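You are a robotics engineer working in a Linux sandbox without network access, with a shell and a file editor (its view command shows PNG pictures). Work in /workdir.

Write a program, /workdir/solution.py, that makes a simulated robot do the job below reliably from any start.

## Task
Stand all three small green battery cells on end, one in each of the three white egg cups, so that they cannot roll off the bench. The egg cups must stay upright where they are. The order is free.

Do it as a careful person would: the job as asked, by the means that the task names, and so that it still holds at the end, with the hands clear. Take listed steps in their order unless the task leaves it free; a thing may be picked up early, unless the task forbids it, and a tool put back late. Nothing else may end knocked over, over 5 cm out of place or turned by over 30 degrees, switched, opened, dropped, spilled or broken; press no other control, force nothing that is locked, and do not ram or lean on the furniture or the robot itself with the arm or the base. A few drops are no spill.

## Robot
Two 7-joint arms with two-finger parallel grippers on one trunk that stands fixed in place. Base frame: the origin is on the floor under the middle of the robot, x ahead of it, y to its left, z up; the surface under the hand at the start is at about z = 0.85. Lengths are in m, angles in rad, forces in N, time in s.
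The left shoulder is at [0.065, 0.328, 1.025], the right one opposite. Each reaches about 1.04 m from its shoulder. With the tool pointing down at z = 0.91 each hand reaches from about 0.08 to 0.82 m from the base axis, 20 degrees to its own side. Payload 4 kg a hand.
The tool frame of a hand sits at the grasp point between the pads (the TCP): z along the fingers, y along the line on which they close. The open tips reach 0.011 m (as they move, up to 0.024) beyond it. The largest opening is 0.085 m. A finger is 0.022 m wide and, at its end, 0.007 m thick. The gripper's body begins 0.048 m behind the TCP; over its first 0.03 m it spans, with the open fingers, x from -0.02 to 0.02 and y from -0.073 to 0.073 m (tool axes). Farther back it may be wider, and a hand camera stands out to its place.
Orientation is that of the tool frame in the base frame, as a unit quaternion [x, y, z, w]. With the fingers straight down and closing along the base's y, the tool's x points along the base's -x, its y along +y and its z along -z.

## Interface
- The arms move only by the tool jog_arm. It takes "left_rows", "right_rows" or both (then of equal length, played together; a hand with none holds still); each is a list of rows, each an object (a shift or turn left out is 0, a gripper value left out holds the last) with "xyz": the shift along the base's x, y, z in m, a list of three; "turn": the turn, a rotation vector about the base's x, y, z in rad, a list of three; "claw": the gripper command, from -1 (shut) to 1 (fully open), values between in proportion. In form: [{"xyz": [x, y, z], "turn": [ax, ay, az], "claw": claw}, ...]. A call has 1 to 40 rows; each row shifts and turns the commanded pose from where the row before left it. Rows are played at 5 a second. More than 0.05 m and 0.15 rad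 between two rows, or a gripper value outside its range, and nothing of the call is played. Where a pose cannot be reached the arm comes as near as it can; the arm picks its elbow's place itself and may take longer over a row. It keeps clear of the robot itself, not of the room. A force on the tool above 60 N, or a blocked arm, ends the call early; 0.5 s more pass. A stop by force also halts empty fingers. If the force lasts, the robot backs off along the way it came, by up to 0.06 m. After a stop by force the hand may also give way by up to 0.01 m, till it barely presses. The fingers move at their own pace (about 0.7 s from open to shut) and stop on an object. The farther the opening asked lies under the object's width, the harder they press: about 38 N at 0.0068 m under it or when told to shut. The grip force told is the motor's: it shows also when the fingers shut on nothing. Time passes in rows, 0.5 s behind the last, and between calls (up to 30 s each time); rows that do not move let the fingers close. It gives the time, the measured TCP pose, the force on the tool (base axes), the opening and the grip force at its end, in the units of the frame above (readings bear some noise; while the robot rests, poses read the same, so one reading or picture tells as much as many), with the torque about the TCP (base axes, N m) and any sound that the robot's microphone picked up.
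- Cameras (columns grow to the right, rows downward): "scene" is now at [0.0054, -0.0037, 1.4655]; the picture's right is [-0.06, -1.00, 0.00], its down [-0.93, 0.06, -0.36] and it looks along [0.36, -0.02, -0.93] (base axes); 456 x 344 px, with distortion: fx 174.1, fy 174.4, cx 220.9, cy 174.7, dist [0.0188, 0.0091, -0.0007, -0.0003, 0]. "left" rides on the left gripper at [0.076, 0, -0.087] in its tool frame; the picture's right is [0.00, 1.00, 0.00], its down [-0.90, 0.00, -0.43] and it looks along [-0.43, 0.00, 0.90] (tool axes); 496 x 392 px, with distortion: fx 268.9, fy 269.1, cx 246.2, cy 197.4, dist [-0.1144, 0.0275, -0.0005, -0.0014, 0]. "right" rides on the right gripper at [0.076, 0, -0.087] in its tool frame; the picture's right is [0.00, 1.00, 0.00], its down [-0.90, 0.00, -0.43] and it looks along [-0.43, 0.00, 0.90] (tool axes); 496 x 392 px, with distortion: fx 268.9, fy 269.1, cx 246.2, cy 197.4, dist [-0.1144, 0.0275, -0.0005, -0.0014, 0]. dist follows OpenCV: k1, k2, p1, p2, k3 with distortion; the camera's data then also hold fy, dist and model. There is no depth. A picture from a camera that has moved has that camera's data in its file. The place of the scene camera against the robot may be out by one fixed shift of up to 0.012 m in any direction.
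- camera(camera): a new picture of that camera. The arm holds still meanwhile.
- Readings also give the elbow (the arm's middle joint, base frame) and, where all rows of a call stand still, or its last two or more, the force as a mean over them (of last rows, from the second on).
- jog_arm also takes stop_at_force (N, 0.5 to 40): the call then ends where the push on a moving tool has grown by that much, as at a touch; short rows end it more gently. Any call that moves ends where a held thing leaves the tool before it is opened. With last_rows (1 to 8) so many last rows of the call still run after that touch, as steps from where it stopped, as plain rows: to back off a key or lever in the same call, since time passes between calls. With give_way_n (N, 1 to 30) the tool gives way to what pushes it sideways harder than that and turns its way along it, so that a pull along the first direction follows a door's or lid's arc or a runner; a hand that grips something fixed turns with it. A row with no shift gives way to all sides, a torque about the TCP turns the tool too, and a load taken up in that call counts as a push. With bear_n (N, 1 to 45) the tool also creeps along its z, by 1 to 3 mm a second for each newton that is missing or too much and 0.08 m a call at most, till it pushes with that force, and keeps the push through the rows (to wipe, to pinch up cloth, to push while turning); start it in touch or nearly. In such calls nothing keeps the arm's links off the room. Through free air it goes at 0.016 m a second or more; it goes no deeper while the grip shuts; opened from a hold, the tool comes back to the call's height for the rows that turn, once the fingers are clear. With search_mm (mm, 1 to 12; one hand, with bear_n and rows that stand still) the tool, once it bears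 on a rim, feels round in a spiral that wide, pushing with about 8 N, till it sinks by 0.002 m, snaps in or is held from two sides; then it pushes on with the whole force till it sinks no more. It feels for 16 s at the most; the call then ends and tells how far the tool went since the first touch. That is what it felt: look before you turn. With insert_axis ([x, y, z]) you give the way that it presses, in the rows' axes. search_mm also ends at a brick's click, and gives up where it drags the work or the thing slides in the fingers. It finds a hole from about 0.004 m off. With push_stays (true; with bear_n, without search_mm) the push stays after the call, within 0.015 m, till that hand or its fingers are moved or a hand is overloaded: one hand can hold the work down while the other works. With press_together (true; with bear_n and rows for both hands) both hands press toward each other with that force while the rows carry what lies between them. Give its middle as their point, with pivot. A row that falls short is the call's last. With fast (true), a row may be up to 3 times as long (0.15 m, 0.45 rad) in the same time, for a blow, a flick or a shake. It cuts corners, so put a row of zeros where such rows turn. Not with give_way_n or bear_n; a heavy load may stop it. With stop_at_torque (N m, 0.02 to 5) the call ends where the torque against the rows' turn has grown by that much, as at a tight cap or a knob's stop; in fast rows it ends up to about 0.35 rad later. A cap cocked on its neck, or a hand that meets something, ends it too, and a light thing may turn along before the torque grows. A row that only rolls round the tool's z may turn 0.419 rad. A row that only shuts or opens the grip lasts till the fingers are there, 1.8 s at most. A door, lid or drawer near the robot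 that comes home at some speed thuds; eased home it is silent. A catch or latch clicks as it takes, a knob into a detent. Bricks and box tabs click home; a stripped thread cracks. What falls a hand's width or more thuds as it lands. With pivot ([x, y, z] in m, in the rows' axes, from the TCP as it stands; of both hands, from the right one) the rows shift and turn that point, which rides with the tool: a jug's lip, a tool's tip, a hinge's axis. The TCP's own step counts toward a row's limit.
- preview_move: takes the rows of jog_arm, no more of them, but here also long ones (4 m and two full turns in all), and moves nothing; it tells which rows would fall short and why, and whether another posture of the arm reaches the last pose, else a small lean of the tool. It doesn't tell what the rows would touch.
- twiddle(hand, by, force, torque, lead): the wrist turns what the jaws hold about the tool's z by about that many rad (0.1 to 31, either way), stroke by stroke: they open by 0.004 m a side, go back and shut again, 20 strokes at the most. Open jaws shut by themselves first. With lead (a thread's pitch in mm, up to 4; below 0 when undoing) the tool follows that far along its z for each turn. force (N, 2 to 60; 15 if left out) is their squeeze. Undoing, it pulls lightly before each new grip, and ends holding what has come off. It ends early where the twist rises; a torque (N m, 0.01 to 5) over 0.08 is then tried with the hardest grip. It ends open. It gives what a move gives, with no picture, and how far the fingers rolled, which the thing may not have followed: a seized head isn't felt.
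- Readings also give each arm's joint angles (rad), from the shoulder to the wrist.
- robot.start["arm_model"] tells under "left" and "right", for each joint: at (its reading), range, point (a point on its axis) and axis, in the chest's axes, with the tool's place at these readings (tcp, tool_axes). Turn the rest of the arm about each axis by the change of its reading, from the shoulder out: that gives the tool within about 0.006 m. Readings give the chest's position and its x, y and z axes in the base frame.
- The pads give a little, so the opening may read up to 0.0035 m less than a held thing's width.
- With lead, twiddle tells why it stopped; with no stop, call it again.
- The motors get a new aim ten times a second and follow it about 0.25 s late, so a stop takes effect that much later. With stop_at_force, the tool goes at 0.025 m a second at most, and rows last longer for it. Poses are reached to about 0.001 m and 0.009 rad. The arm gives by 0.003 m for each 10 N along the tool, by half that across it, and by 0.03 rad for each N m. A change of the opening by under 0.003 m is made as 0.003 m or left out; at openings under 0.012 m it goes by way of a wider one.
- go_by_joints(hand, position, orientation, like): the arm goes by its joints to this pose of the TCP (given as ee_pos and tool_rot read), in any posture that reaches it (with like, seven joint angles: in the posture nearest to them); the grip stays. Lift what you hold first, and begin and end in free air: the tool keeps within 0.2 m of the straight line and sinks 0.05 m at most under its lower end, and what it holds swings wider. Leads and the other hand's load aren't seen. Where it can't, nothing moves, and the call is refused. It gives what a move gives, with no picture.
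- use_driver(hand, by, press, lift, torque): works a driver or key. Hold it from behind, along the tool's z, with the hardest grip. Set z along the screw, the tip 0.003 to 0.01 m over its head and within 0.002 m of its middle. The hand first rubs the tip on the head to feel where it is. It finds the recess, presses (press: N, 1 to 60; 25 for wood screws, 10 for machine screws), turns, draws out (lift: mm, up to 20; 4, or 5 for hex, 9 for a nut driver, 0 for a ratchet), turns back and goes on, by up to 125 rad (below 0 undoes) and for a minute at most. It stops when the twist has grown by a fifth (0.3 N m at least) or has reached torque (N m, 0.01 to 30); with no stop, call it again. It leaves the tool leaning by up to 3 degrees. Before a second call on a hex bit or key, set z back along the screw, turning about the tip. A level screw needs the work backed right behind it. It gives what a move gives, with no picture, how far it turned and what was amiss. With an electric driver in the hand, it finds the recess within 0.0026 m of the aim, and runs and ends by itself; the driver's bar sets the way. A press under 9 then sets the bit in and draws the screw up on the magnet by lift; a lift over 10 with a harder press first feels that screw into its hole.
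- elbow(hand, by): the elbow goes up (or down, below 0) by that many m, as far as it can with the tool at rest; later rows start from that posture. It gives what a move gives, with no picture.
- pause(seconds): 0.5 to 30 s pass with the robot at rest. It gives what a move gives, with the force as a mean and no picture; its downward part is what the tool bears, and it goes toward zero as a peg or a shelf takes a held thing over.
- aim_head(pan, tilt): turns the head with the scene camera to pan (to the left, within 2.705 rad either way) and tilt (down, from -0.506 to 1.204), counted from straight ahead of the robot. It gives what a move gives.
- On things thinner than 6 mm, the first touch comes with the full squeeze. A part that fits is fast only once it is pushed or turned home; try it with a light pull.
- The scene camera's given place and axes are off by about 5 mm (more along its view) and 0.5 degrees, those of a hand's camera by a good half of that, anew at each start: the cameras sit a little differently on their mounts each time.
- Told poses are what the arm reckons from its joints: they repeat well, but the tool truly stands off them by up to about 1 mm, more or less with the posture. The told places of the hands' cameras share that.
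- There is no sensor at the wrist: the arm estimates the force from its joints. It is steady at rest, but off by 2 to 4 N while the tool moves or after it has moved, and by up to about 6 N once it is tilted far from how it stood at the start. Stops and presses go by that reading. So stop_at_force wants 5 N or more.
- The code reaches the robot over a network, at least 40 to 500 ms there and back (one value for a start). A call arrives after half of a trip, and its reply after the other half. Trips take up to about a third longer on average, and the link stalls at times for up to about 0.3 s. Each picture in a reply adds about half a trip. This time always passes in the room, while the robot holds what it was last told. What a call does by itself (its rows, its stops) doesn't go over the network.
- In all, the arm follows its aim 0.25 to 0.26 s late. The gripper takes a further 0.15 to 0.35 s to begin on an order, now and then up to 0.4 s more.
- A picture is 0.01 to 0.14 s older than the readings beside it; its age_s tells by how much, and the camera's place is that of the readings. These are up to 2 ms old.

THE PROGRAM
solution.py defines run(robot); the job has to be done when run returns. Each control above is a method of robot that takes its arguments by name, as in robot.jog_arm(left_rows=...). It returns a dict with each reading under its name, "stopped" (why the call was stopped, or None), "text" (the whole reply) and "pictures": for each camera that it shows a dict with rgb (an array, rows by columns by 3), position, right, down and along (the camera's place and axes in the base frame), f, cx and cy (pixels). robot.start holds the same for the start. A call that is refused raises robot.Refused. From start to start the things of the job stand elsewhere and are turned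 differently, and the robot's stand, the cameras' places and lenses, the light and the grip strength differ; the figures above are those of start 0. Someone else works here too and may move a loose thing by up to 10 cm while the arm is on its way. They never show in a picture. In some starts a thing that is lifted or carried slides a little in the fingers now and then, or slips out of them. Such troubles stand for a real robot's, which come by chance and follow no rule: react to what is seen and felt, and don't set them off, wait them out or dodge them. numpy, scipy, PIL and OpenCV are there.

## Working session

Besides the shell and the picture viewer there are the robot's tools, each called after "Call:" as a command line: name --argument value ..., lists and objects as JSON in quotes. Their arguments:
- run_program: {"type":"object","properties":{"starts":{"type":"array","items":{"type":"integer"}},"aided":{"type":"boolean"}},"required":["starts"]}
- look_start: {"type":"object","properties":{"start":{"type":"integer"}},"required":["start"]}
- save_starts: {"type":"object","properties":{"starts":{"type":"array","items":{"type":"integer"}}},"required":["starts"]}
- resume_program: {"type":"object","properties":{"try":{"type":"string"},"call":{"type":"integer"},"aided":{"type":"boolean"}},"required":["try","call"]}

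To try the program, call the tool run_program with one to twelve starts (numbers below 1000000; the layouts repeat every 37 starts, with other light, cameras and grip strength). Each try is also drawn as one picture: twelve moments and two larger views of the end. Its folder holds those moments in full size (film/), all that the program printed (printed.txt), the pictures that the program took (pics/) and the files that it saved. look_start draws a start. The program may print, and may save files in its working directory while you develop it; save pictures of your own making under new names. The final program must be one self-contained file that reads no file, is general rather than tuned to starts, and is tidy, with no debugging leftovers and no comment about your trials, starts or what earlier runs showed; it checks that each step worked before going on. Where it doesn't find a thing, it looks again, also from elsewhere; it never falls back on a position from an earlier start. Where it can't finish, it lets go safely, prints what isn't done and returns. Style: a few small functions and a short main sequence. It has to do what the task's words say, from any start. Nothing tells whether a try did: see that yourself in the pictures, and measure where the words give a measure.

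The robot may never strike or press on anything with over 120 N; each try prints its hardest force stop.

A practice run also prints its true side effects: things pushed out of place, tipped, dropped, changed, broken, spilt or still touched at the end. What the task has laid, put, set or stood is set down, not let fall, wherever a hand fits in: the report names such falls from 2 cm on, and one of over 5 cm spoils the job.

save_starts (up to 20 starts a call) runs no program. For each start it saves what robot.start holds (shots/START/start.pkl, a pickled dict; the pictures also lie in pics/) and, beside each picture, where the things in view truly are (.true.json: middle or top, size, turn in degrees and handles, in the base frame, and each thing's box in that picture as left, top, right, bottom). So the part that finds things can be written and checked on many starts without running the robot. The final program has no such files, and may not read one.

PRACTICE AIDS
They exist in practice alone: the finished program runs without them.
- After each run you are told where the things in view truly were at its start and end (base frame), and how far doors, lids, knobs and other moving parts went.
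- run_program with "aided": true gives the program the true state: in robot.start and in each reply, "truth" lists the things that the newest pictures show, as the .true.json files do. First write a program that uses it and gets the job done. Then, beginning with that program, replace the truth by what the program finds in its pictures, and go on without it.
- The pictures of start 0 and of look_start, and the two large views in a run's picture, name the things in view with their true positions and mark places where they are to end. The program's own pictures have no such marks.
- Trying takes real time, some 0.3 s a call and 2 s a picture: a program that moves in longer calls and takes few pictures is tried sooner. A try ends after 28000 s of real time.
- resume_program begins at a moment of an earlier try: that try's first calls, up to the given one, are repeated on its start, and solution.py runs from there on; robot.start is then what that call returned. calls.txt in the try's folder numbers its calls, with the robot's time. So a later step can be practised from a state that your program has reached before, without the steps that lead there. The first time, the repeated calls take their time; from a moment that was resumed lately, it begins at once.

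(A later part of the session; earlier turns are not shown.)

```bash
cd /workdir; mkdir -p dev; cat > dev/summ.py <<'E'
import pickle, json, glob, numpy as np, sys
for s in sorted(int(p.split('/')[1]) for p in glob.glob('shots/*')):
    st=pickle.load(open(f'shots/{s}/start.pkl','rb'))
    T=json.load(open(f'shots/{s}/pics/000_scene.true.json'))['things']
    print('==',s,'L',st['left_ee_pos'],'R',st['right_ee_pos'],st['head pan, tilt'], st['pictures']['scene']['f'],st['pictures']['left']['f'],st['pictures']['right']['f'], st['pictures']['scene']['rgb'].shape, st['pictures']['left']['rgb'].shape, st['chest position'])
    for t in T:
        if 'cell' in t['name'] or 'egg cup' in t['name']:
            print('   ',t['name'],t.get('centre'),t.get('top'),t['size'],t['yaw'],t.get('foot_top_z'))
    print('    others:',[(t['name'],t.get('centre'),t.get('size')) for t in T if 'cell' not in t['name'] and 'egg cup' not in t['name'] and 'size' in t])
E
python3 dev/summ.py
```

```text
== 0 L [0.4207, 0.3443, 1.122] R [0.4485, -0.1012, 1.103] [-0.061, 1.201] 174.1 268.9 268.9 (344, 456, 3) (392, 496, 3) [0.0001, -0.0001, 1.0249]
    rechargeable cell [0.304, 0.266, 0.857] None [0.013, 0.05, 0.013] -64.0 [0.85, 0.863]
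    egg cup None [0.276, 0.199, 0.872] [0.025, 0.025] -158.0 None
    rechargeable cell [0.271, 0.09, 0.857] None [0.013, 0.05, 0.013] 11.0 [0.85, 0.863]
    egg cup None [0.394, 0.056, 0.872] [0.025, 0.025] -149.0 None
    rechargeable cell [0.302, -0.115, 0.857] None [0.013, 0.05, 0.013] 19.0 [0.85, 0.863]
    egg cup None [0.333, -0.039, 0.872] [0.025, 0.025] 35.0 None
    egg cup [0.333, -0.039, 0.873] None [0.048, 0.042, 0.046] 35.0 [0.85, 0.896]
    others: [('fruit dryer', [0.64, 0.4, 1.005], [0.3, 0.3, 0.31]), ('butter churn', [0.55, 0.01, 0.925], [0.17, 0.17, 0.15])]
== 1 L [0.3849, 0.2509, 1.1887] R [0.3686, -0.0763, 1.175] [0.449, 1.086] 219.9 268.9 268.9 (344, 456, 3) (392, 496, 3) [0.0, 0.0001, 1.0248]
    rechargeable cell [0.352, 0.185, 0.857] None [0.013, 0.05, 0.013] 124.0 [0.85, 0.863]
    egg cup None [0.421, 0.211, 0.872] [0.025, 0.025] 87.0 None
    rechargeable cell [0.3, 0.07, 0.857] None [0.013, 0.05, 0.013] -90.0 [0.85, 0.863]
    egg cup None [0.344, 0.018, 0.872] [0.025, 0.025] 67.0 None
    rechargeable cell [0.261, -0.023, 0.857] None [0.013, 0.05, 0.013] -144.0 [0.85, 0.863]
    egg cup None [0.364, -0.077, 0.872] [0.025, 0.025] -34.0 None
    egg cup [0.364, -0.077, 0.873] None [0.048, 0.042, 0.046] -34.0 [0.85, 0.896]
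    egg cup [0.344, 0.018, 0.873] None [0.048, 0.042, 0.046] 67.0 [0.85, 0.896]
    egg cup [0.421, 0.211, 0.873] None [0.048, 0.042, 0.046] 87.0 [0.85, 0.896]
    others: [('fruit dryer', [0.64, 0.4, 1.005], [0.3, 0.3, 0.31])]
== 2 L [0.3645, 0.0919, 1.1701] R [0.4025, -0.2223, 1.1628] [0.056, 1.162] 189.6 268.9 268.9 (344, 456, 3) (392, 496, 3) [0.0002, -0.0, 1.025]
    rechargeable cell [0.403, 0.256, 0.857] None [0.013, 0.05, 0.013] 145.0 [0.85, 0.863]
    egg cup None [0.287, 0.16, 0.872] [0.025, 0.025] -68.0 None
    rechargeable cell [0.302, -0.016, 0.857] None [0.013, 0.05, 0.013] 14.0 [0.85, 0.863]
    egg cup None [0.391, -0.057, 0.872] [0.025, 0.025] -104.0 None
    rechargeable cell [0.283, -0.138, 0.857] None [0.013, 0.05, 0.013] -76.0 [0.85, 0.863]
    egg cup None [0.328, -0.325, 0.872] [0.025, 0.025] -70.0 None
    egg cup [0.287, 0.16, 0.873] None [0.048, 0.042, 0.046] -68.0 [0.85, 0.896]
    egg cup [0.328, -0.325, 0.873] None [0.048, 0.042, 0.046] -70.0 [0.85, 0.896]
    others: [('mixer bowl', [0.54, -0.438, 0.966], [0.237, 0.2, 0.15]), ('rubber bung', [0.3, -0.26, 0.865], [0.036, 0.036, 0.03])]
== 3 L [0.4383, 0.1392, 1.099] R [0.4131, -0.2025, 1.1317] [0.305, 0.941] 212.8 268.9 268.9 (344, 456, 3) (392, 496, 3) [0.0001, -0.0, 1.0249]
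    rechargeable cell [0.41, 0.253, 0.857] None [0.013, 0.05, 0.013] 2.0 [0.85, 0.863]
    egg cup None [0.425, 0.166, 0.872] [0.025, 0.025] -49.0 None
    rechargeable cell [0.361, -0.002, 0.857] None [0.013, 0.05, 0.013] -73.0 [0.85, 0.863]
    egg cup None [0.446, -0.086, 0.872] [0.025, 0.025] 162.0 None
    rechargeable cell [0.322, -0.144, 0.857] None [0.013, 0.05, 0.013] 143.0 [0.85, 0.863]
    egg cup None [0.401, -0.177, 0.872] [0.025, 0.025] 41.0 None
    egg cup [0.425, 0.166, 0.873] None [0.048, 0.042, 0.046] -49.0 [0.85, 0.896]
    egg cup [0.401, -0.177, 0.873] None [0.048, 0.042, 0.046] 41.0 [0.85, 0.896]
    egg cup [0.446, -0.086, 0.873] None [0.048, 0.042, 0.046] 162.0 [0.85, 0.896]
    others: [('rubber bung', [0.35, -0.26, 0.865], [0.036, 0.036, 0.03]), ('apple ring', [0.36, 0.306, 0.854], [0.068, 0.059, 0.008])]
== 4 L [0.3745, 0.2669, 1.1547] R [0.4524, -0.0833, 1.0632] [0.414, 1.15] 180.2 268.9 268.9 (344, 456, 3) (392, 496, 3) [-0.0, -0.0001, 1.0248]
    rechargeable cell [0.314, 0.239, 0.857] None [0.013, 0.05, 0.013] 17.0 [0.85, 0.863]
    egg cup None [0.382, 0.212, 0.872] [0.025, 0.025] -50.0 None
    rechargeable cell [0.325, -0.015, 0.857] None [0.013, 0.05, 0.013] 157.0 [0.85, 0.863]
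    egg cup None [0.387, 0.044, 0.872] [0.025, 0.025] -36.0 None
    rechargeable cell [0.256, -0.054, 0.857] None [0.013, 0.05, 0.013] -11.0 [0.85, 0.863]
    egg cup None [0.259, -0.136, 0.872] [0.025, 0.025] -41.0 None
    egg cup [0.387, 0.044, 0.873] None [0.048, 0.042, 0.046] -36.0 [0.85, 0.896]
    egg cup [0.259, -0.136, 0.873] None [0.048, 0.042, 0.046] -41.0 [0.85, 0.896]
    egg cup [0.382, 0.212, 0.873] None [0.048, 0.042, 0.046] -50.0 [0.85, 0.896]
    others: [('butter churn', [0.55, 0.01, 0.925], [0.17, 0.17, 0.15]), ('rubber bung', [0.3, -0.21, 0.865], [0.036, 0.036, 0.03])]
== 5 L [0.4524, 0.3013, 1.1012] R [0.3684, -0.08, 1.1672] [0.382, 0.93] 191.8 268.9 268.9 (344, 456, 3) (392, 496, 3) [-0.0, -0.0001, 1.0249]
    rechargeable cell [0.308, 0.362, 0.857] None [0.013, 0.05, 0.013] 176.0 [0.85, 0.863]
    egg cup None [0.387, 0.234, 0.872] [0.025, 0.025] 6.0 None
    rechargeable cell [0.35, 0.02, 0.857] None [0.013, 0.05, 0.013] -90.0 [0.85, 0.863]
    egg cup None [0.439, -0.034, 0.872] [0.025, 0.025] -21.0 None
    rechargeable cell [0.353, -0.168, 0.857] None [0.013, 0.05, 0.013] 82.0 [0.85, 0.863]
    egg cup None [0.312, -0.115, 0.872] [0.025, 0.025] -79.0 None
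    egg cup [0.387, 0.234, 0.873] None [0.048, 0.042, 0.046] 6.0 [0.85, 0.896]
    others: [('fruit dryer', [0.69, 0.35, 1.005], [0.3, 0.3, 0.31]), ('apple ring', [0.36, 0.306, 0.854], [0.068, 0.059, 0.008]), ('apple ring', [0.36, 0.384, 0.854], [0.068, 0.059, 0.008])]
== 6 L [0.3963, 0.2332, 1.1282] R [0.425, -0.1771, 1.114] [-0.042, 1.079] 230.5 268.9 268.9 (344, 456, 3) (392, 496, 3) [-0.0001, -0.0002, 1.0248]
    rechargeable cell [0.468, 0.207, 0.857] None [0.013, 0.05, 0.013] -133.0 [0.85, 0.863]
    egg cup None [0.445, 0.304, 0.872] [0.025, 0.025] -7.0 None
    rechargeable cell [0.341, 0.047, 0.857] None [0.013, 0.05, 0.013] 143.0 [0.85, 0.863]
    egg cup None [0.464, -0.016, 0.872] [0.025, 0.025] 27.0 None
    rechargeable cell [0.313, -0.143, 0.857] None [0.013, 0.05, 0.013] 92.0 [0.85, 0.863]
    egg cup None [0.452, -0.151, 0.872] [0.025, 0.025] 74.0 None
    egg cup [0.452, -0.151, 0.873] None [0.048, 0.042, 0.046] 74.0 [0.85, 0.896]
    egg cup [0.445, 0.304, 0.873] None [0.048, 0.042, 0.046] -7.0 [0.85, 0.896]
    egg cup [0.464, -0.016, 0.873] None [0.048, 0.042, 0.046] 27.0 [0.85, 0.896]
    others: [('rubber bung', [0.35, -0.26, 0.865], [0.036, 0.036, 0.03]), ('apple ring', [0.36, 0.306, 0.854], [0.068, 0.059, 0.008])]
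== 7 L [0.4407, 0.131, 1.0951] R [0.3256, -0.1878, 1.1907] [0.122, 1.201] 168.5 268.9 268.9 (344, 456, 3) (392, 496, 3) [-0.0, -0.0, 1.0247]
    rechargeable cell [0.389, 0.18, 0.857] None [0.013, 0.05, 0.013] 33.0 [0.85, 0.863]
    egg cup None [0.37, 0.1, 0.872] [0.025, 0.025] 47.0 None
    rechargeable cell [0.354, -0.008, 0.857] None [0.013, 0.05, 0.013] 78.0 [0.85, 0.863]
    egg cup None [0.402, -0.06, 0.872] [0.025, 0.025] 167.0 None
    rechargeable cell [0.414, -0.184, 0.857] None [0.013, 0.05, 0.013] -97.0 [0.85, 0.863]
    egg cup None [0.437, -0.27, 0.872] [0.025, 0.025] 96.0 None
    egg cup [0.37, 0.1, 0.873] None [0.048, 0.042, 0.046] 47.0 [0.85, 0.896]
    egg cup [0.402, -0.06, 0.873] None [0.048, 0.042, 0.046] 167.0 [0.85, 0.896]
    others: [('apple ring', [0.36, 0.306, 0.854], [0.068, 0.059, 0.008]), ('butter churn', [0.6, -0.04, 0.925], [0.17, 0.17, 0.15]), ('rubber bung', [0.35, -0.26, 0.865], [0.036, 0.036, 0.03])]
== 8 L [0.4279, 0.1693, 1.1367] R [0.4312, -0.1591, 1.1187] [-0.117, 0.745] 187.2 268.9 268.9 (344, 456, 3) (392, 496, 3) [-0.0, -0.0002, 1.0248]
    rechargeable cell [0.47, 0.333, 0.857] None [0.013, 0.05, 0.013] 156.0 [0.85, 0.863]
    egg cup None [0.5, 0.236, 0.872] [0.025, 0.025] 152.0 None
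    rechargeable cell [0.401, -0.069, 0.857] None [0.013, 0.05, 0.013] 73.0 [0.85, 0.863]
    egg cup None [0.514, -0.018, 0.872] [0.025, 0.025] -28.0 None
    rechargeable cell [0.383, -0.123, 0.857] None [0.013, 0.05, 0.013] -165.0 [0.85, 0.863]
    egg cup None [0.468, -0.362, 0.872] [0.025, 0.025] -36.0 None
    egg cup [0.5, 0.236, 0.873] None [0.048, 0.042, 0.046] 152.0 [0.85, 0.896]
    egg cup [0.514, -0.018, 0.873] None [0.048, 0.042, 0.046] -28.0 [0.85, 0.896]
    egg cup [0.468, -0.362, 0.873] None [0.048, 0.042, 0.046] -36.0 [0.85, 0.896]
    others: [('rubber bung', [0.4, -0.26, 0.865], [0.036, 0.036, 0.03]), ('apple ring', [0.41, 0.306, 0.854], [0.068, 0.059, 0.008]), ('butter churn', [0.65, -0.04, 0.925], [0.17, 0.17, 0.15])]
== 9 L [0.4487, 0.3053, 1.1285] R [0.4497, -0.0953, 1.0635] [-0.079, 0.901] 198.5 268.9 268.9 (344, 456, 3) (392, 496, 3) [-0.0001, -0.0001, 1.0249]
    rechargeable cell [0.428, 0.304, 0.857] None [0.013, 0.05, 0.013] -81.0 [0.85, 0.863]
    egg cup None [0.353, 0.215, 0.872] [0.025, 0.025] 8.0 None
    rechargeable cell [0.424, 0.067, 0.857] None [0.013, 0.05, 0.013] -178.0 [0.85, 0.863]
    egg cup None [0.35, 0.011, 0.872] [0.025, 0.025] 78.0 None
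    rechargeable cell [0.338, -0.115, 0.857] None [0.013, 0.05, 0.013] -177.0 [0.85, 0.863]
    egg cup None [0.418, -0.131, 0.872] [0.025, 0.025] -116.0 None
    egg cup [0.418, -0.131, 0.873] None [0.048, 0.042, 0.046] -116.0 [0.85, 0.896]
    egg cup [0.35, 0.011, 0.873] None [0.048, 0.042, 0.046] 78.0 [0.85, 0.896]
    others: [('rubber bung', [0.35, -0.21, 0.865], [0.036, 0.036, 0.03]), ('butter churn', [0.6, 0.01, 0.925], [0.17, 0.17, 0.15])]
== 10 L [0.3687, 0.0745, 1.1441] R [0.3391, -0.1628, 1.1892] [-0.216, 0.991] 203.2 268.9 268.9 (344, 456, 3) (392, 496, 3) [-0.0002, -0.0, 1.0248]
    rechargeable cell [0.462, 0.179, 0.857] None [0.013, 0.05, 0.013] 150.0 [0.85, 0.863]
    egg cup None [0.368, 0.174, 0.872] [0.025, 0.025] -82.0 None
    rechargeable cell [0.386, -0.064, 0.857] None [0.013, 0.05, 0.013] 168.0 [0.85, 0.863]
    egg cup None [0.447, -0.1, 0.872] [0.025, 0.025] 20.0 None
    rechargeable cell [0.33, -0.196, 0.857] None [0.013, 0.05, 0.013] -57.0 [0.85, 0.863]
    egg cup None [0.417, -0.24, 0.872] [0.025, 0.025] -8.0 None
    egg cup [0.368, 0.174, 0.873] None [0.048, 0.042, 0.046] -82.0 [0.85, 0.896]
    egg cup [0.447, -0.1, 0.873] None [0.048, 0.042, 0.046] 20.0 [0.85, 0.896]
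    egg cup [0.417, -0.24, 0.873] None [0.048, 0.042, 0.046] -8.0 [0.85, 0.896]
    others: [('apple ring', [0.36, 0.256, 0.854], [0.068, 0.059, 0.008]), ('rubber bung', [0.35, -0.31, 0.865], [0.036, 0.036, 0.03]), ('apple ring', [0.36, 0.334, 0.854], [0.068, 0.059, 0.008])]
== 11 L [0.4102, 0.208, 1.1095] R [0.3671, -0.0834, 1.1472] [-0.084, 1.148] 209.3 268.9 268.9 (344, 456, 3) (392, 496, 3) [-0.0, 0.0001, 1.0249]
    rechargeable cell [0.366, 0.18, 0.857] None [0.013, 0.05, 0.013] 23.0 [0.85, 0.863]
    egg cup None [0.406, 0.249, 0.872] [0.025, 0.025] -158.0 None
    rechargeable cell [0.345, 0.04, 0.857] None [0.013, 0.05, 0.013] 19.0 [0.85, 0.863]
    egg cup None [0.402, -0.014, 0.872] [0.025, 0.025] -12.0 None
    rechargeable cell [0.341, -0.092, 0.857] None [0.013, 0.05, 0.013] -60.0 [0.85, 0.863]
    egg cup None [0.272, -0.059, 0.872] [0.025, 0.025] -176.0 None
    egg cup [0.406, 0.249, 0.873] None [0.048, 0.042, 0.046] -158.0 [0.85, 0.896]
    egg cup [0.402, -0.014, 0.873] None [0.048, 0.042, 0.046] -12.0 [0.85, 0.896]
    egg cup [0.272, -0.059, 0.873] None [0.048, 0.042, 0.046] -176.0 [0.85, 0.896]
    others: [('fruit dryer', [0.64, 0.4, 1.005], [0.3, 0.3, 0.31]), ('apple ring', [0.31, 0.356, 0.854], [0.068, 0.059, 0.008])]
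== 12 L [0.4424, 0.3163, 1.0989] R [0.4476, -0.1081, 1.063] [0.241, 1.047] 203.1 268.9 268.9 (344, 456, 3) (392, 496, 3) [0.0, 0.0001, 1.0248]
    rechargeable cell [0.314, 0.209, 0.857] None [0.013, 0.05, 0.013] -8.0 [0.85, 0.863]
    egg cup None [0.43, 0.231, 0.872] [0.025, 0.025] -50.0 None
    rechargeable cell [0.407, 0.092, 0.857] None [0.013, 0.05, 0.013] -6.0 [0.85, 0.863]
    egg cup None [0.45, 0.03, 0.872] [0.025, 0.025] -90.0 None
    rechargeable cell [0.338, -0.025, 0.857] None [0.013, 0.05, 0.013] -126.0 [0.85, 0.863]
    egg cup None [0.458, -0.095, 0.872] [0.025, 0.025] 41.0 None
    egg cup [0.458, -0.095, 0.873] None [0.048, 0.042, 0.046] 41.0 [0.85, 0.896]
    egg cup [0.45, 0.03, 0.873] None [0.048, 0.042, 0.046] -90.0 [0.85, 0.896]
    egg cup [0.43, 0.231, 0.873] None [0.048, 0.042, 0.046] -50.0 [0.85, 0.896]
    others: [('rubber bung', [0.35, -0.21, 0.865], [0.036, 0.036, 0.03]), ('apple ring', [0.36, 0.356, 0.854], [0.068, 0.059, 0.008])]
== 13 L [0.4176, 0.1919, 1.1053] R [0.4346, -0.1499, 1.1432] [0.199, 1.072] 226.9 268.9 268.9 (344, 456, 3) (392, 496, 3) [-0.0, 0.0002, 1.025]
    rechargeable cell [0.45, 0.258, 0.857] None [0.013, 0.05, 0.013] -28.0 [0.85, 0.863]
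    egg cup None [0.306, 0.167, 0.872] [0.025, 0.025] 156.0 None
    rechargeable cell [0.395, -0.035, 0.857] None [0.013, 0.05, 0.013] -89.0 [0.85, 0.863]
    egg cup None [0.469, 0.014, 0.872] [0.025, 0.025] -166.0 None
    rechargeable cell [0.359, -0.07, 0.857] None [0.013, 0.05, 0.013] -77.0 [0.85, 0.863]
    egg cup None [0.419, -0.182, 0.872] [0.025, 0.025] 159.0 None
    egg cup [0.306, 0.167, 0.873] None [0.048, 0.042, 0.046] 156.0 [0.85, 0.896]
    egg cup [0.419, -0.182, 0.873] None [0.048, 0.042, 0.046] 159.0 [0.85, 0.896]
    egg cup [0.469, 0.014, 0.873] None [0.048, 0.042, 0.046] -166.0 [0.85, 0.896]
    others: [('apple ring', [0.36, 0.306, 0.854], [0.068, 0.059, 0.008]), ('rubber bung', [0.35, -0.26, 0.865], [0.036, 0.036, 0.03])]
== 14 L [0.4393, 0.1364, 1.1284] R [0.4131, -0.202, 1.1577] [-0.044, 1.201] 199.6 268.9 268.9 (344, 456, 3) (392, 496, 3) [0.0, 0.0001, 1.0248]
    rechargeable cell [0.44, 0.273, 0.857] None [0.013, 0.05, 0.013] -85.0 [0.85, 0.863]
    egg cup None [0.359, 0.175, 0.872] [0.025, 0.025] -88.0 None
    rechargeable cell [0.369, -0.017, 0.857] None [0.013, 0.05, 0.013] 71.0 [0.85, 0.863]
    egg cup None [0.353, -0.086, 0.872] [0.025, 0.025] -175.0 None
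    rechargeable cell [0.294, -0.174, 0.857] None [0.013, 0.05, 0.013] 20.0 [0.85, 0.863]
    egg cup None [0.387, -0.242, 0.872] [0.025, 0.025] 49.0 None
    egg cup [0.359, 0.175, 0.873] None [0.048, 0.042, 0.046] -88.0 [0.85, 0.896]
    egg cup [0.387, -0.242, 0.873] None [0.048, 0.042, 0.046] 49.0 [0.85, 0.896]
    others: [('apple ring', [0.36, 0.256, 0.854], [0.068, 0.059, 0.008]), ('fruit dryer', [0.69, 0.3, 1.005], [0.3, 0.3, 0.31])]
== 15 L [0.4435, 0.3148, 1.0878] R [0.3579, -0.1166, 1.1644] [0.159, 1.047] 191.9 268.9 268.9 (344, 456, 3) (392, 496, 3) [-0.0001, -0.0001, 1.025]
    rechargeable cell [0.418, 0.271, 0.857] None [0.013, 0.05, 0.013] 75.0 [0.85, 0.863]
    egg cup None [0.305, 0.269, 0.872] [0.025, 0.025] -44.0 None
    rechargeable cell [0.309, 0.055, 0.857] None [0.013, 0.05, 0.013] 122.0 [0.85, 0.863]
    egg cup None [0.417, 0.046, 0.872] [0.025, 0.025] -27.0 None
    rechargeable cell [0.31, -0.101, 0.857] None [0.013, 0.05, 0.013] -21.0 [0.85, 0.863]
    egg cup None [0.389, -0.231, 0.872] [0.025, 0.025] -127.0 None
    egg cup [0.305, 0.269, 0.873] None [0.048, 0.042, 0.046] -44.0 [0.85, 0.896]
    others: [('fruit dryer', [0.64, 0.4, 1.005], [0.3, 0.3, 0.31]), ('apple ring', [0.31, 0.356, 0.854], [0.068, 0.059, 0.008]), ('apple ring', [0.31, 0.434, 0.854], [0.068, 0.059, 0.008])]
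== 16 L [0.3691, 0.0765, 1.1792] R [0.3564, -0.29, 1.1761] [-0.045, 1.065] 174.1 268.9 268.9 (344, 456, 3) (392, 496, 3) [-0.0, 0.0, 1.0247]
    rechargeable cell [0.253, 0.065, 0.857] None [0.013, 0.05, 0.013] -27.0 [0.85, 0.863]
    egg cup None [0.39, 0.141, 0.872] [0.025, 0.025] -95.0 None
    rechargeable cell [0.326, -0.037, 0.857] None [0.013, 0.05, 0.013] 58.0 [0.85, 0.863]
    egg cup None [0.337, -0.114, 0.872] [0.025, 0.025] -34.0 None
    rechargeable cell [0.274, -0.189, 0.857] None [0.013, 0.05, 0.013] -39.0 [0.85, 0.863]
    egg cup None [0.373, -0.241, 0.872] [0.025, 0.025] -125.0 None
    egg cup [0.373, -0.241, 0.873] None [0.048, 0.042, 0.046] -125.0 [0.85, 0.896]
    egg cup [0.39, 0.141, 0.873] None [0.048, 0.042, 0.046] -95.0 [0.85, 0.896]
    others: [('rubber bung', [0.3, -0.31, 0.865], [0.036, 0.036, 0.03]), ('mixer bowl', [0.54, -0.488, 0.966], [0.237, 0.2, 0.15])]
== 17 L [0.3583, 0.1154, 1.1858] R [0.4089, -0.2108, 1.1221] [-0.086, 0.963] 229.1 268.9 268.9 (344, 456, 3) (392, 496, 3) [0.0, 0.0, 1.0248]
    rechargeable cell [0.426, 0.186, 0.857] None [0.013, 0.05, 0.013] 13.0 [0.85, 0.863]
    egg cup None [0.407, 0.111, 0.872] [0.025, 0.025] -128.0 None
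    rechargeable cell [0.422, -0.041, 0.857] None [0.013, 0.05, 0.013] 117.0 [0.85, 0.863]
    egg cup None [0.358, 0.029, 0.872] [0.025, 0.025] 40.0 None
    rechargeable cell [0.414, -0.092, 0.857] None [0.013, 0.05, 0.013] 127.0 [0.85, 0.863]
    egg cup None [0.47, -0.379, 0.872] [0.025, 0.025] 127.0 None
    egg cup [0.47, -0.379, 0.873] None [0.048, 0.042, 0.046] 127.0 [0.85, 0.896]
    egg cup [0.407, 0.111, 0.873] None [0.048, 0.042, 0.046] -128.0 [0.85, 0.896]
    egg cup [0.358, 0.029, 0.873] None [0.048, 0.042, 0.046] 40.0 [0.85, 0.896]
    others: [('rubber bung', [0.4, -0.26, 0.865], [0.036, 0.036, 0.03]), ('mixer bowl', [0.64, -0.438, 0.966], [0.237, 0.2, 0.15])]
== 18 L [0.3826, 0.2548, 1.1905] R [0.4486, -0.1004, 1.1105] [-0.007, 0.913] 218.1 268.9 268.9 (344, 456, 3) (392, 496, 3) [0.0001, -0.0, 1.0248]
    rechargeable cell [0.372, 0.287, 0.857] None [0.013, 0.05, 0.013] 63.0 [0.85, 0.863]
    egg cup None [0.377, 0.216, 0.872] [0.025, 0.025] -118.0 None
    rechargeable cell [0.352, -0.01, 0.857] None [0.013, 0.05, 0.013] 23.0 [0.85, 0.863]
    egg cup None [0.473, 0.042, 0.872] [0.025, 0.025] 81.0 None
    rechargeable cell [0.391, -0.117, 0.857] None [0.013, 0.05, 0.013] -147.0 [0.85, 0.863]
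    egg cup None [0.457, -0.089, 0.872] [0.025, 0.025] -19.0 None
    egg cup [0.457, -0.089, 0.873] None [0.048, 0.042, 0.046] -19.0 [0.85, 0.896]
    egg cup [0.473, 0.042, 0.873] None [0.048, 0.042, 0.046] 81.0 [0.85, 0.896]
    egg cup [0.377, 0.216, 0.873] None [0.048, 0.042, 0.046] -118.0 [0.85, 0.896]
    others: [('rubber bung', [0.35, -0.21, 0.865], [0.036, 0.036, 0.03]), ('butter churn', [0.6, 0.01, 0.925], [0.17, 0.17, 0.15])]
== 19 L [0.338, 0.1655, 1.1838] R [0.3592, -0.1102, 1.186] [0.23, 1.045] 196.1 268.9 268.9 (344, 456, 3) (392, 496, 3) [0.0, 0.0, 1.0248]
    rechargeable cell [0.311, 0.175, 0.857] None [0.013, 0.05, 0.013] 30.0 [0.85, 0.863]
    egg cup None [0.437, 0.221, 0.872] [0.025, 0.025] 71.0 None
    rechargeable cell [0.343, 0.005, 0.857] None [0.013, 0.05, 0.013] -91.0 [0.85, 0.863]
    egg cup None [0.417, 0.0, 0.872] [0.025, 0.025] -64.0 None
    rechargeable cell [0.333, -0.045, 0.857] None [0.013, 0.05, 0.013] 159.0 [0.85, 0.863]
    egg cup None [0.413, -0.131, 0.872] [0.025, 0.025] 110.0 None
    egg cup [0.413, -0.131, 0.873] None [0.048, 0.042, 0.046] 110.0 [0.85, 0.896]
    egg cup [0.437, 0.221, 0.873] None [0.048, 0.042, 0.046] 71.0 [0.85, 0.896]
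    egg cup [0.417, 0.0, 0.873] None [0.048, 0.042, 0.046] -64.0 [0.85, 0.896]
    others: [('rubber bung', [0.35, -0.21, 0.865], [0.036, 0.036, 0.03]), ('apple ring', [0.36, 0.356, 0.854], [0.068, 0.059, 0.008])]
== 20 L [0.3986, 0.2287, 1.1338] R [0.3598, -0.1067, 1.1508] [-0.084, 1.094] 208.9 268.9 268.9 (344, 456, 3) (392, 496, 3) [-0.0, 0.0, 1.0248]
    rechargeable cell [0.452, 0.244, 0.857] None [0.013, 0.05, 0.013] -124.0 [0.85, 0.863]
    egg cup None [0.321, 0.198, 0.872] [0.025, 0.025] 49.0 None
    rechargeable cell [0.32, -0.031, 0.857] None [0.013, 0.05, 0.013] 54.0 [0.85, 0.863]
    egg cup None [0.405, -0.043, 0.872] [0.025, 0.025] 17.0 None
    rechargeable cell [0.391, -0.168, 0.857] None [0.013, 0.05, 0.013] -52.0 [0.85, 0.863]
    egg cup None [0.477, -0.085, 0.872] [0.025, 0.025] -84.0 None
    egg cup [0.321, 0.198, 0.873] None [0.048, 0.042, 0.046] 49.0 [0.85, 0.896]
    egg cup [0.405, -0.043, 0.873] None [0.048, 0.042, 0.046] 17.0 [0.85, 0.896]
    egg cup [0.477, -0.085, 0.873] None [0.048, 0.042, 0.046] -84.0 [0.85, 0.896]
    others: [('apple ring', [0.36, 0.306, 0.854], [0.068, 0.059, 0.008]), ('apple ring', [0.36, 0.384, 0.854], [0.068, 0.059, 0.008]), ('rubber bung', [0.35, -0.26, 0.865], [0.036, 0.036, 0.03])]
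== 21 L [0.4434, 0.1212, 1.1175] R [0.4128, -0.2036, 1.1572] [0.026, 0.939] 173.2 268.9 268.9 (344, 456, 3) (392, 496, 3) [0.0, 0.0001, 1.0246]
    rechargeable cell [0.486, 0.215, 0.857] None [0.013, 0.05, 0.013] 58.0 [0.85, 0.863]
    egg cup None [0.458, 0.143, 0.872] [0.025, 0.025] 89.0 None
    rechargeable cell [0.434, -0.05, 0.857] None [0.013, 0.05, 0.013] -176.0 [0.85, 0.863]
    egg cup None [0.373, 0.009, 0.872] [0.025, 0.025] -136.0 None
    rechargeable cell [0.518, -0.09, 0.857] None [0.013, 0.05, 0.013] -164.0 [0.85, 0.863]
    egg cup None [0.473, -0.392, 0.872] [0.025, 0.025] 86.0 None
    egg cup [0.458, 0.143, 0.873] None [0.048, 0.042, 0.046] 89.0 [0.85, 0.896]
    egg cup [0.373, 0.009, 0.873] None [0.048, 0.042, 0.046] -136.0 [0.85, 0.896]
    others: [('apple ring', [0.41, 0.256, 0.854], [0.068, 0.059, 0.008]), ('rubber bung', [0.4, -0.31, 0.865], [0.036, 0.036, 0.03]), ('apple ring', [0.41, 0.334, 0.854], [0.068, 0.059, 0.008])]
== 22 L [0.4686, 0.2762, 1.0849] R [0.3671, -0.0833, 1.1516] [0.274, 1.087] 185.3 268.9 268.9 (344, 456, 3) (392, 496, 3) [0.0001, -0.0, 1.0249]
    rechargeable cell [0.457, 0.28, 0.857] None [0.013, 0.05, 0.013] -162.0 [0.85, 0.863]
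    egg cup None [0.425, 0.366, 0.872] [0.025, 0.025] -96.0 None
    rechargeable cell [0.448, 0.113, 0.857] None [0.013, 0.05, 0.013] 64.0 [0.85, 0.863]
    egg cup None [0.44, 0.051, 0.872] [0.025, 0.025] -37.0 None
    rechargeable cell [0.427, -0.147, 0.857] None [0.013, 0.05, 0.013] 76.0 [0.85, 0.863]
    egg cup None [0.429, -0.043, 0.872] [0.025, 0.025] 165.0 None
    egg cup [0.425, 0.366, 0.873] None [0.048, 0.042, 0.046] -96.0 [0.85, 0.896]
    egg cup [0.429, -0.043, 0.873] None [0.048, 0.042, 0.046] 165.0 [0.85, 0.896]
    others: [('fruit dryer', [0.69, 0.4, 1.005], [0.3, 0.3, 0.31]), ('apple ring', [0.36, 0.356, 0.854], [0.068, 0.059, 0.008]), ('apple ring', [0.36, 0.434, 0.854], [0.068, 0.059, 0.008])]
== 23 L [0.3352, 0.1712, 1.1856] R [0.3646, -0.0913, 1.1754] [0.0, 1.155] 183.0 268.9 268.9 (344, 456, 3) (392, 496, 3) [0.0001, -0.0001, 1.0248]
    rechargeable cell [0.47, 0.256, 0.857] None [0.013, 0.05, 0.013] -27.0 [0.85, 0.863]
    egg cup None [0.395, 0.16, 0.872] [0.025, 0.025] -144.0 None
    rechargeable cell [0.339, 0.035, 0.857] None [0.013, 0.05, 0.013] 1.0 [0.85, 0.863]
    egg cup None [0.45, -0.02, 0.872] [0.025, 0.025] -90.0 None
    rechargeable cell [0.348, -0.14, 0.857] None [0.013, 0.05, 0.013] -59.0 [0.85, 0.863]
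    egg cup None [0.344, -0.067, 0.872] [0.025, 0.025] 53.0 None
    egg cup [0.344, -0.067, 0.873] None [0.048, 0.042, 0.046] 53.0 [0.85, 0.896]
    egg cup [0.395, 0.16, 0.873] None [0.048, 0.042, 0.046] -144.0 [0.85, 0.896]
    egg cup [0.45, -0.02, 0.873] None [0.048, 0.042, 0.046] -90.0 [0.85, 0.896]
    others: [('rubber bung', [0.35, -0.26, 0.865], [0.036, 0.036, 0.03]), ('apple ring', [0.36, 0.306, 0.854], [0.068, 0.059, 0.008])]
== 24 L [0.4539, 0.0739, 1.0631] R [0.4687, -0.2749, 1.0863] [-0.187, 1.114] 231.7 268.9 268.9 (344, 456, 3) (392, 496, 3) [-0.0, -0.0001, 1.0247]
    rechargeable cell [0.401, 0.165, 0.857] None [0.013, 0.05, 0.013] -89.0 [0.85, 0.863]
    egg cup None [0.529, 0.239, 0.872] [0.025, 0.025] -114.0 None
    rechargeable cell [0.348, -0.123, 0.857] None [0.013, 0.05, 0.013] -76.0 [0.85, 0.863]
    egg cup None [0.37, -0.044, 0.872] [0.025, 0.025] -104.0 None
    rechargeable cell [0.378, -0.234, 0.857] None [0.013, 0.05, 0.013] 35.0 [0.85, 0.863]
    egg cup None [0.42, -0.399, 0.872] [0.025, 0.025] -87.0 None
    egg cup [0.37, -0.044, 0.873] None [0.048, 0.042, 0.046] -104.0 [0.85, 0.896]
    egg cup [0.42, -0.399, 0.873] None [0.048, 0.042, 0.046] -87.0 [0.85, 0.896]
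    egg cup [0.529, 0.239, 0.873] None [0.048, 0.042, 0.046] -114.0 [0.85, 0.896]
    others: [('rubber bung', [0.4, -0.31, 0.865], [0.036, 0.036, 0.03]), ('apple ring', [0.41, 0.256, 0.854], [0.068, 0.059, 0.008])]
== 25 L [0.3586, 0.1138, 1.1468] R [0.3298, -0.1818, 1.1928] [-0.058, 0.972] 195.3 268.9 268.9 (344, 456, 3) (392, 496, 3) [0.0, -0.0, 1.0249]
    rechargeable cell [0.376, 0.164, 0.857] None [0.013, 0.05, 0.013] 144.0 [0.85, 0.863]
    egg cup None [0.459, 0.22, 0.872] [0.025, 0.025] -168.0 None
    rechargeable cell [0.381, -0.048, 0.857] None [0.013, 0.05, 0.013] -103.0 [0.85, 0.863]
    egg cup None [0.466, -0.038, 0.872] [0.025, 0.025] -142.0 None
    rechargeable cell [0.419, -0.147, 0.857] None [0.013, 0.05, 0.013] -88.0 [0.85, 0.863]
    egg cup None [0.334, -0.169, 0.872] [0.025, 0.025] 2.0 None
    egg cup [0.459, 0.22, 0.873] None [0.048, 0.042, 0.046] -168.0 [0.85, 0.896]
    egg cup [0.334, -0.169, 0.873] None [0.048, 0.042, 0.046] 2.0 [0.85, 0.896]
    egg cup [0.466, -0.038, 0.873] None [0.048, 0.042, 0.046] -142.0 [0.85, 0.896]
    others: [('apple ring', [0.36, 0.256, 0.854], [0.068, 0.059, 0.008]), ('rubber bung', [0.35, -0.31, 0.865], [0.036, 0.036, 0.03]), ('apple ring', [0.36, 0.334, 0.854], [0.068, 0.059, 0.008])]
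== 26 L [0.4339, 0.1515, 1.1028] R [0.4145, -0.1991, 1.0911] [0.136, 0.981] 239.2 268.9 268.9 (344, 456, 3) (392, 496, 3) [-0.0002, 0.0, 1.0247]
    rechargeable cell [0.372, 0.183, 0.857] None [0.013, 0.05, 0.013] -98.0 [0.85, 0.863]
    egg cup None [0.467, 0.291, 0.872] [0.025, 0.025] -64.0 None
    rechargeable cell [0.336, -0.023, 0.857] None [0.013, 0.05, 0.013] -132.0 [0.85, 0.863]
    egg cup None [0.42, -0.045, 0.872] [0.025, 0.025] -114.0 None
    rechargeable cell [0.301, -0.131, 0.857] None [0.013, 0.05, 0.013] -65.0 [0.85, 0.863]
    egg cup None [0.446, -0.264, 0.872] [0.025, 0.025] 118.0 None
    egg cup [0.446, -0.264, 0.873] None [0.048, 0.042, 0.046] 118.0 [0.85, 0.896]
    egg cup [0.42, -0.045, 0.873] None [0.048, 0.042, 0.046] -114.0 [0.85, 0.896]
    egg cup [0.467, 0.291, 0.873] None [0.048, 0.042, 0.046] -64.0 [0.85, 0.896]
    others: [('rubber bung', [0.35, -0.31, 0.865], [0.036, 0.036, 0.03]), ('apple ring', [0.36, 0.256, 0.854], [0.068, 0.059, 0.008])]
```

```bash
cd /workdir; cat > dev/mont.py <<'E'
import pickle, numpy as np, cv2, sys
out=sys.argv[1]; rows=[]
for s in sys.argv[2:]:
    st=pickle.load(open(f'shots/{s}/start.pkl','rb'))
    ims=[st['pictures'][c]['rgb'] for c in ('scene','left','right')]
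    ims[0]=cv2.copyMakeBorder(ims[0],0,48,0,0,cv2.BORDER_CONSTANT)
    rows.append(np.hstack(ims))
cv2.imwrite(out,np.vstack(rows)[:,:,::-1])
E
python3 dev/mont.py dev/m.png 1 2 4; python3 dev/mont.py dev/m2.png 5 15 22
```

```text
(no output)
```

View /workdir/dev/m.png

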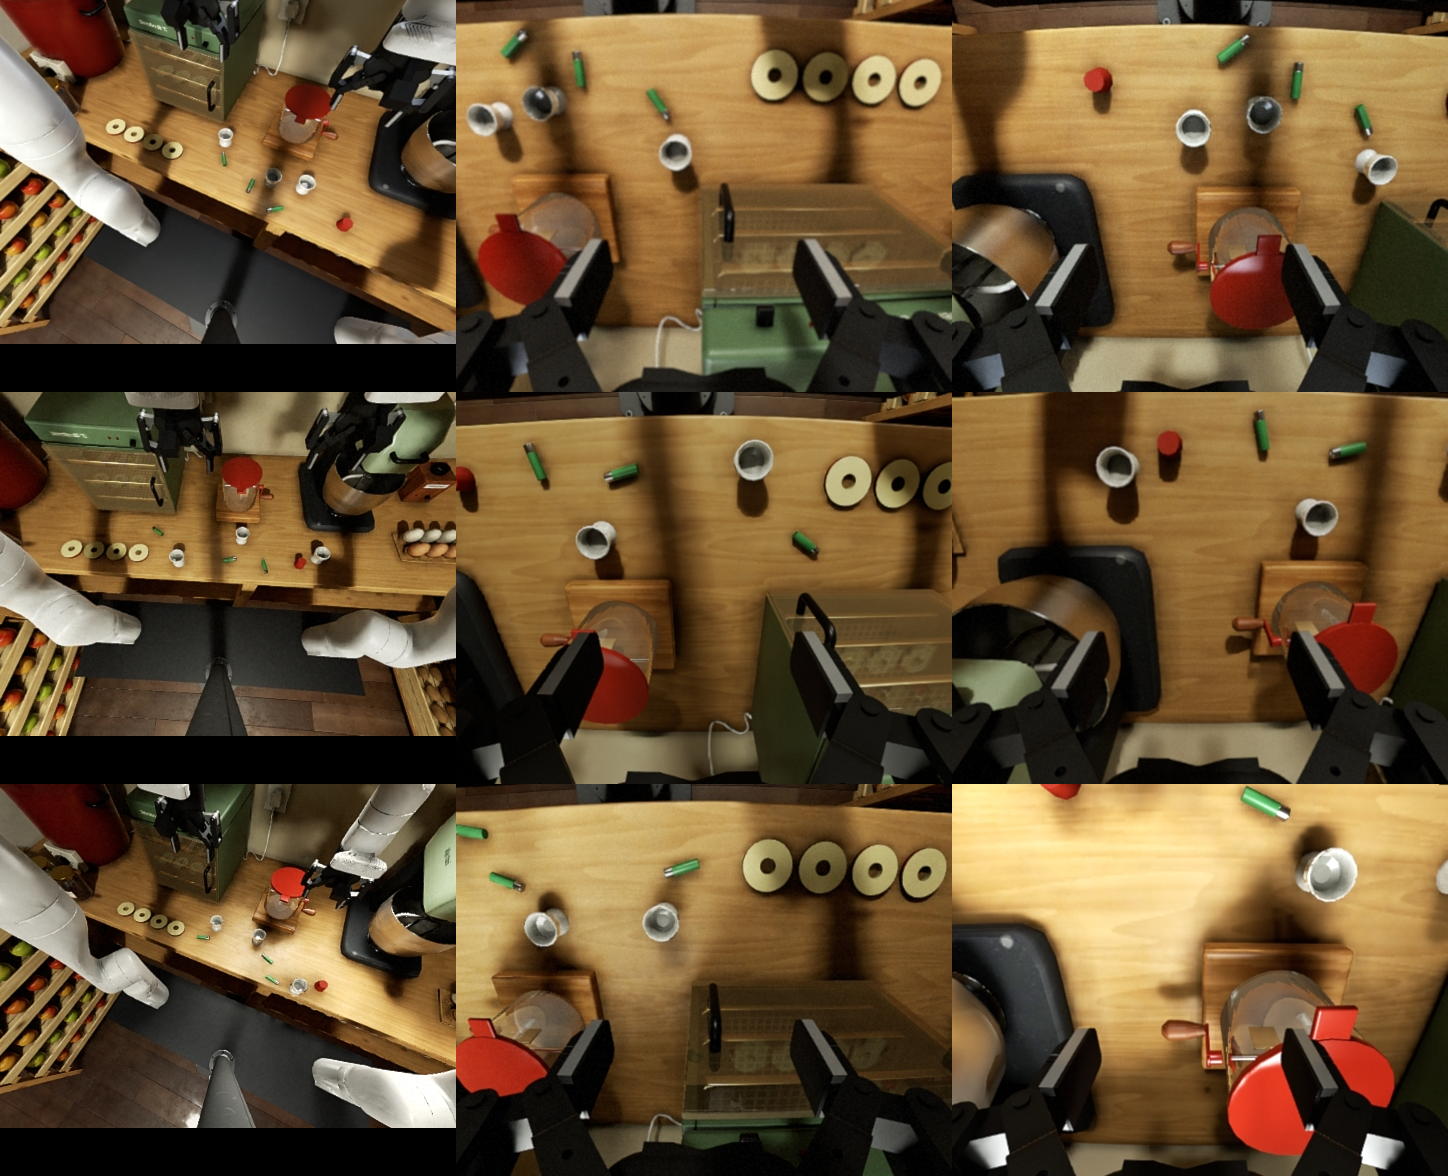

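View /workdir/dev/m2.png

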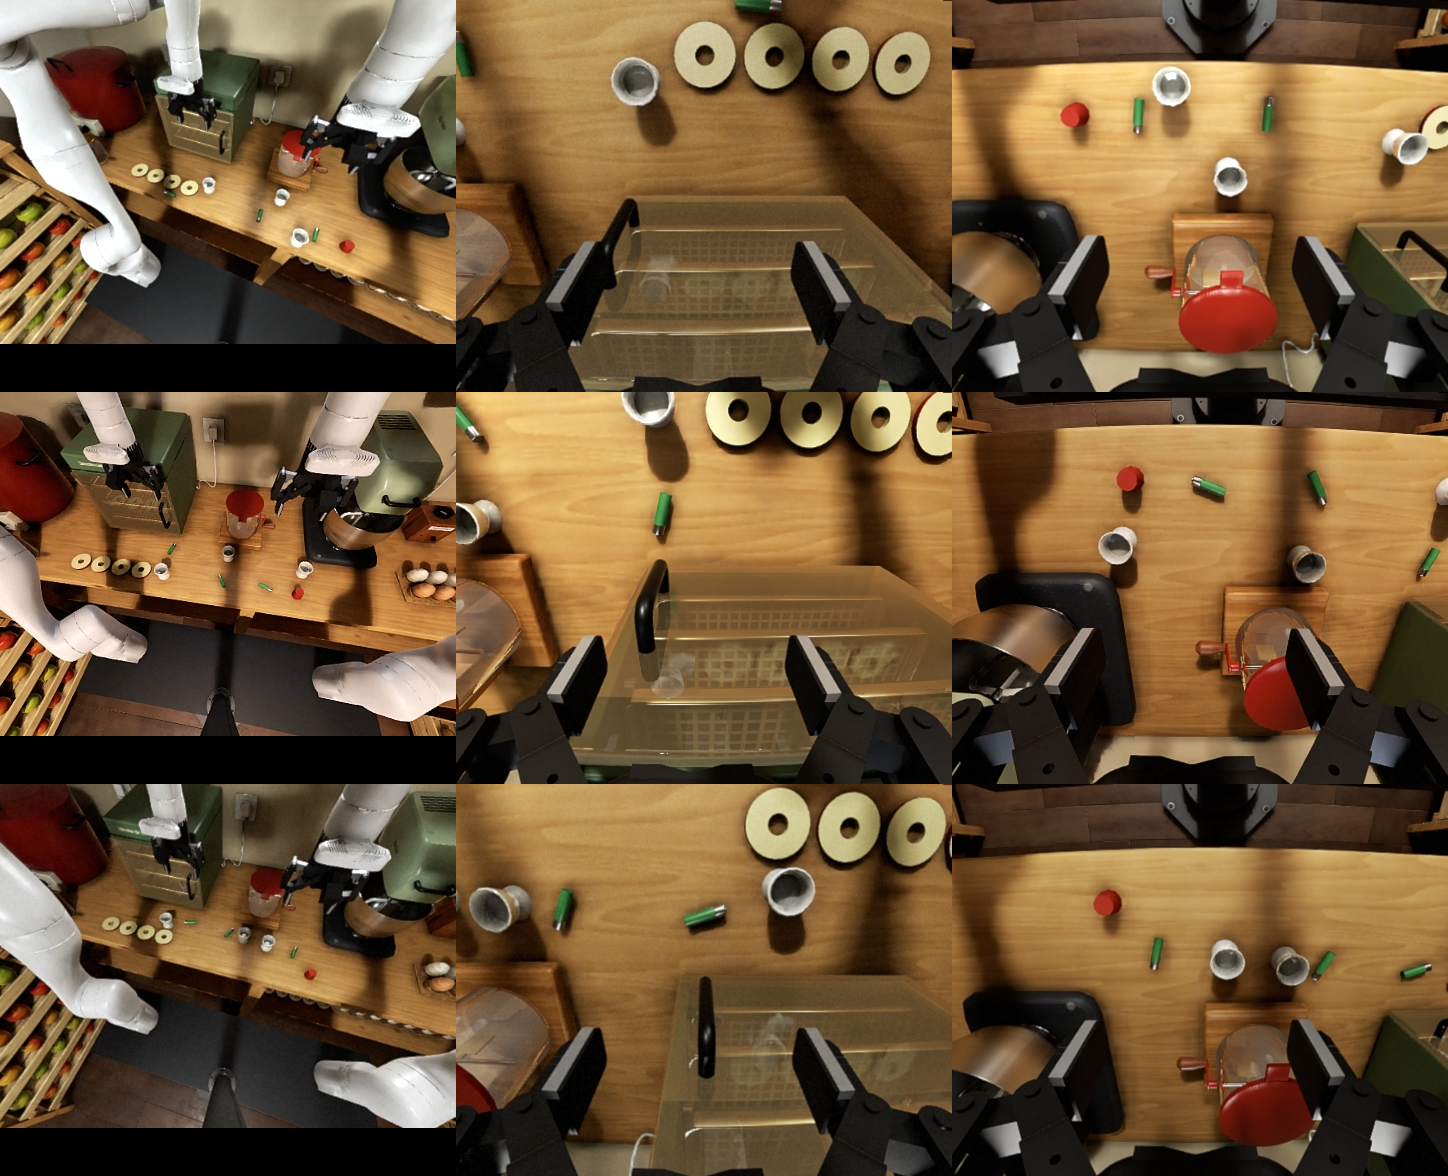

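```bash
cd /workdir; cat > dev/crop.py <<'E'
import pickle, numpy as np, cv2, sys, json
def proj(p,P):
    d=np.asarray(P,float)-p['position']; x=d@p['right']/(d@p['along']); y=d@p['down']/(d@p['along'])
    k1,k2,p1,p2,k3=p['dist']; r2=x*x+y*y; g=1+k1*r2+k2*r2*r2
    return p['cx']+p['f']*(x*g+2*p1*x*y+p2*(r2+2*x*x)), p['cy']+p['fy']*(y*g+p1*(r2+2*y*y)+2*p2*x*y)
cells=[];cups=[]
for s in range(27):
    st=pickle.load(open(f'shots/{s}/start.pkl','rb'))
    T=json.load(open(f'shots/{s}/pics/000_scene.true.json'))['things']
    for c in ('left','right'):
        p=st['pictures'][c]
        if p['position'][2]>1.2: continue
        for t in T:
            P=t['centre'] if 'cell' in t['name'] else t.get('top') if 'egg' in t['name'] else None
            if P is None: continue
            u,v=proj(p,P)
            if 45<u<450 and 45<v<230:
                im=cv2.getRectSubPix(p['rgb'],(88,88),(u,v)); im=cv2.resize(im,None,fx=2.5,fy=2.5,interpolation=cv2.INTER_CUBIC)
                (cells if 'cell' in t['name'] else cups).append(im)
print(len(cells),len(cups))
rows=[np.hstack(cells[:6]),np.hstack(cups[:6]),np.hstack(cups[6:12]),np.hstack(cups[12:18])]
cv2.imwrite('dev/m.png',np.vstack(rows)[:,:,::-1])
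E
python3 dev/crop.py
```

```text
22 26
```

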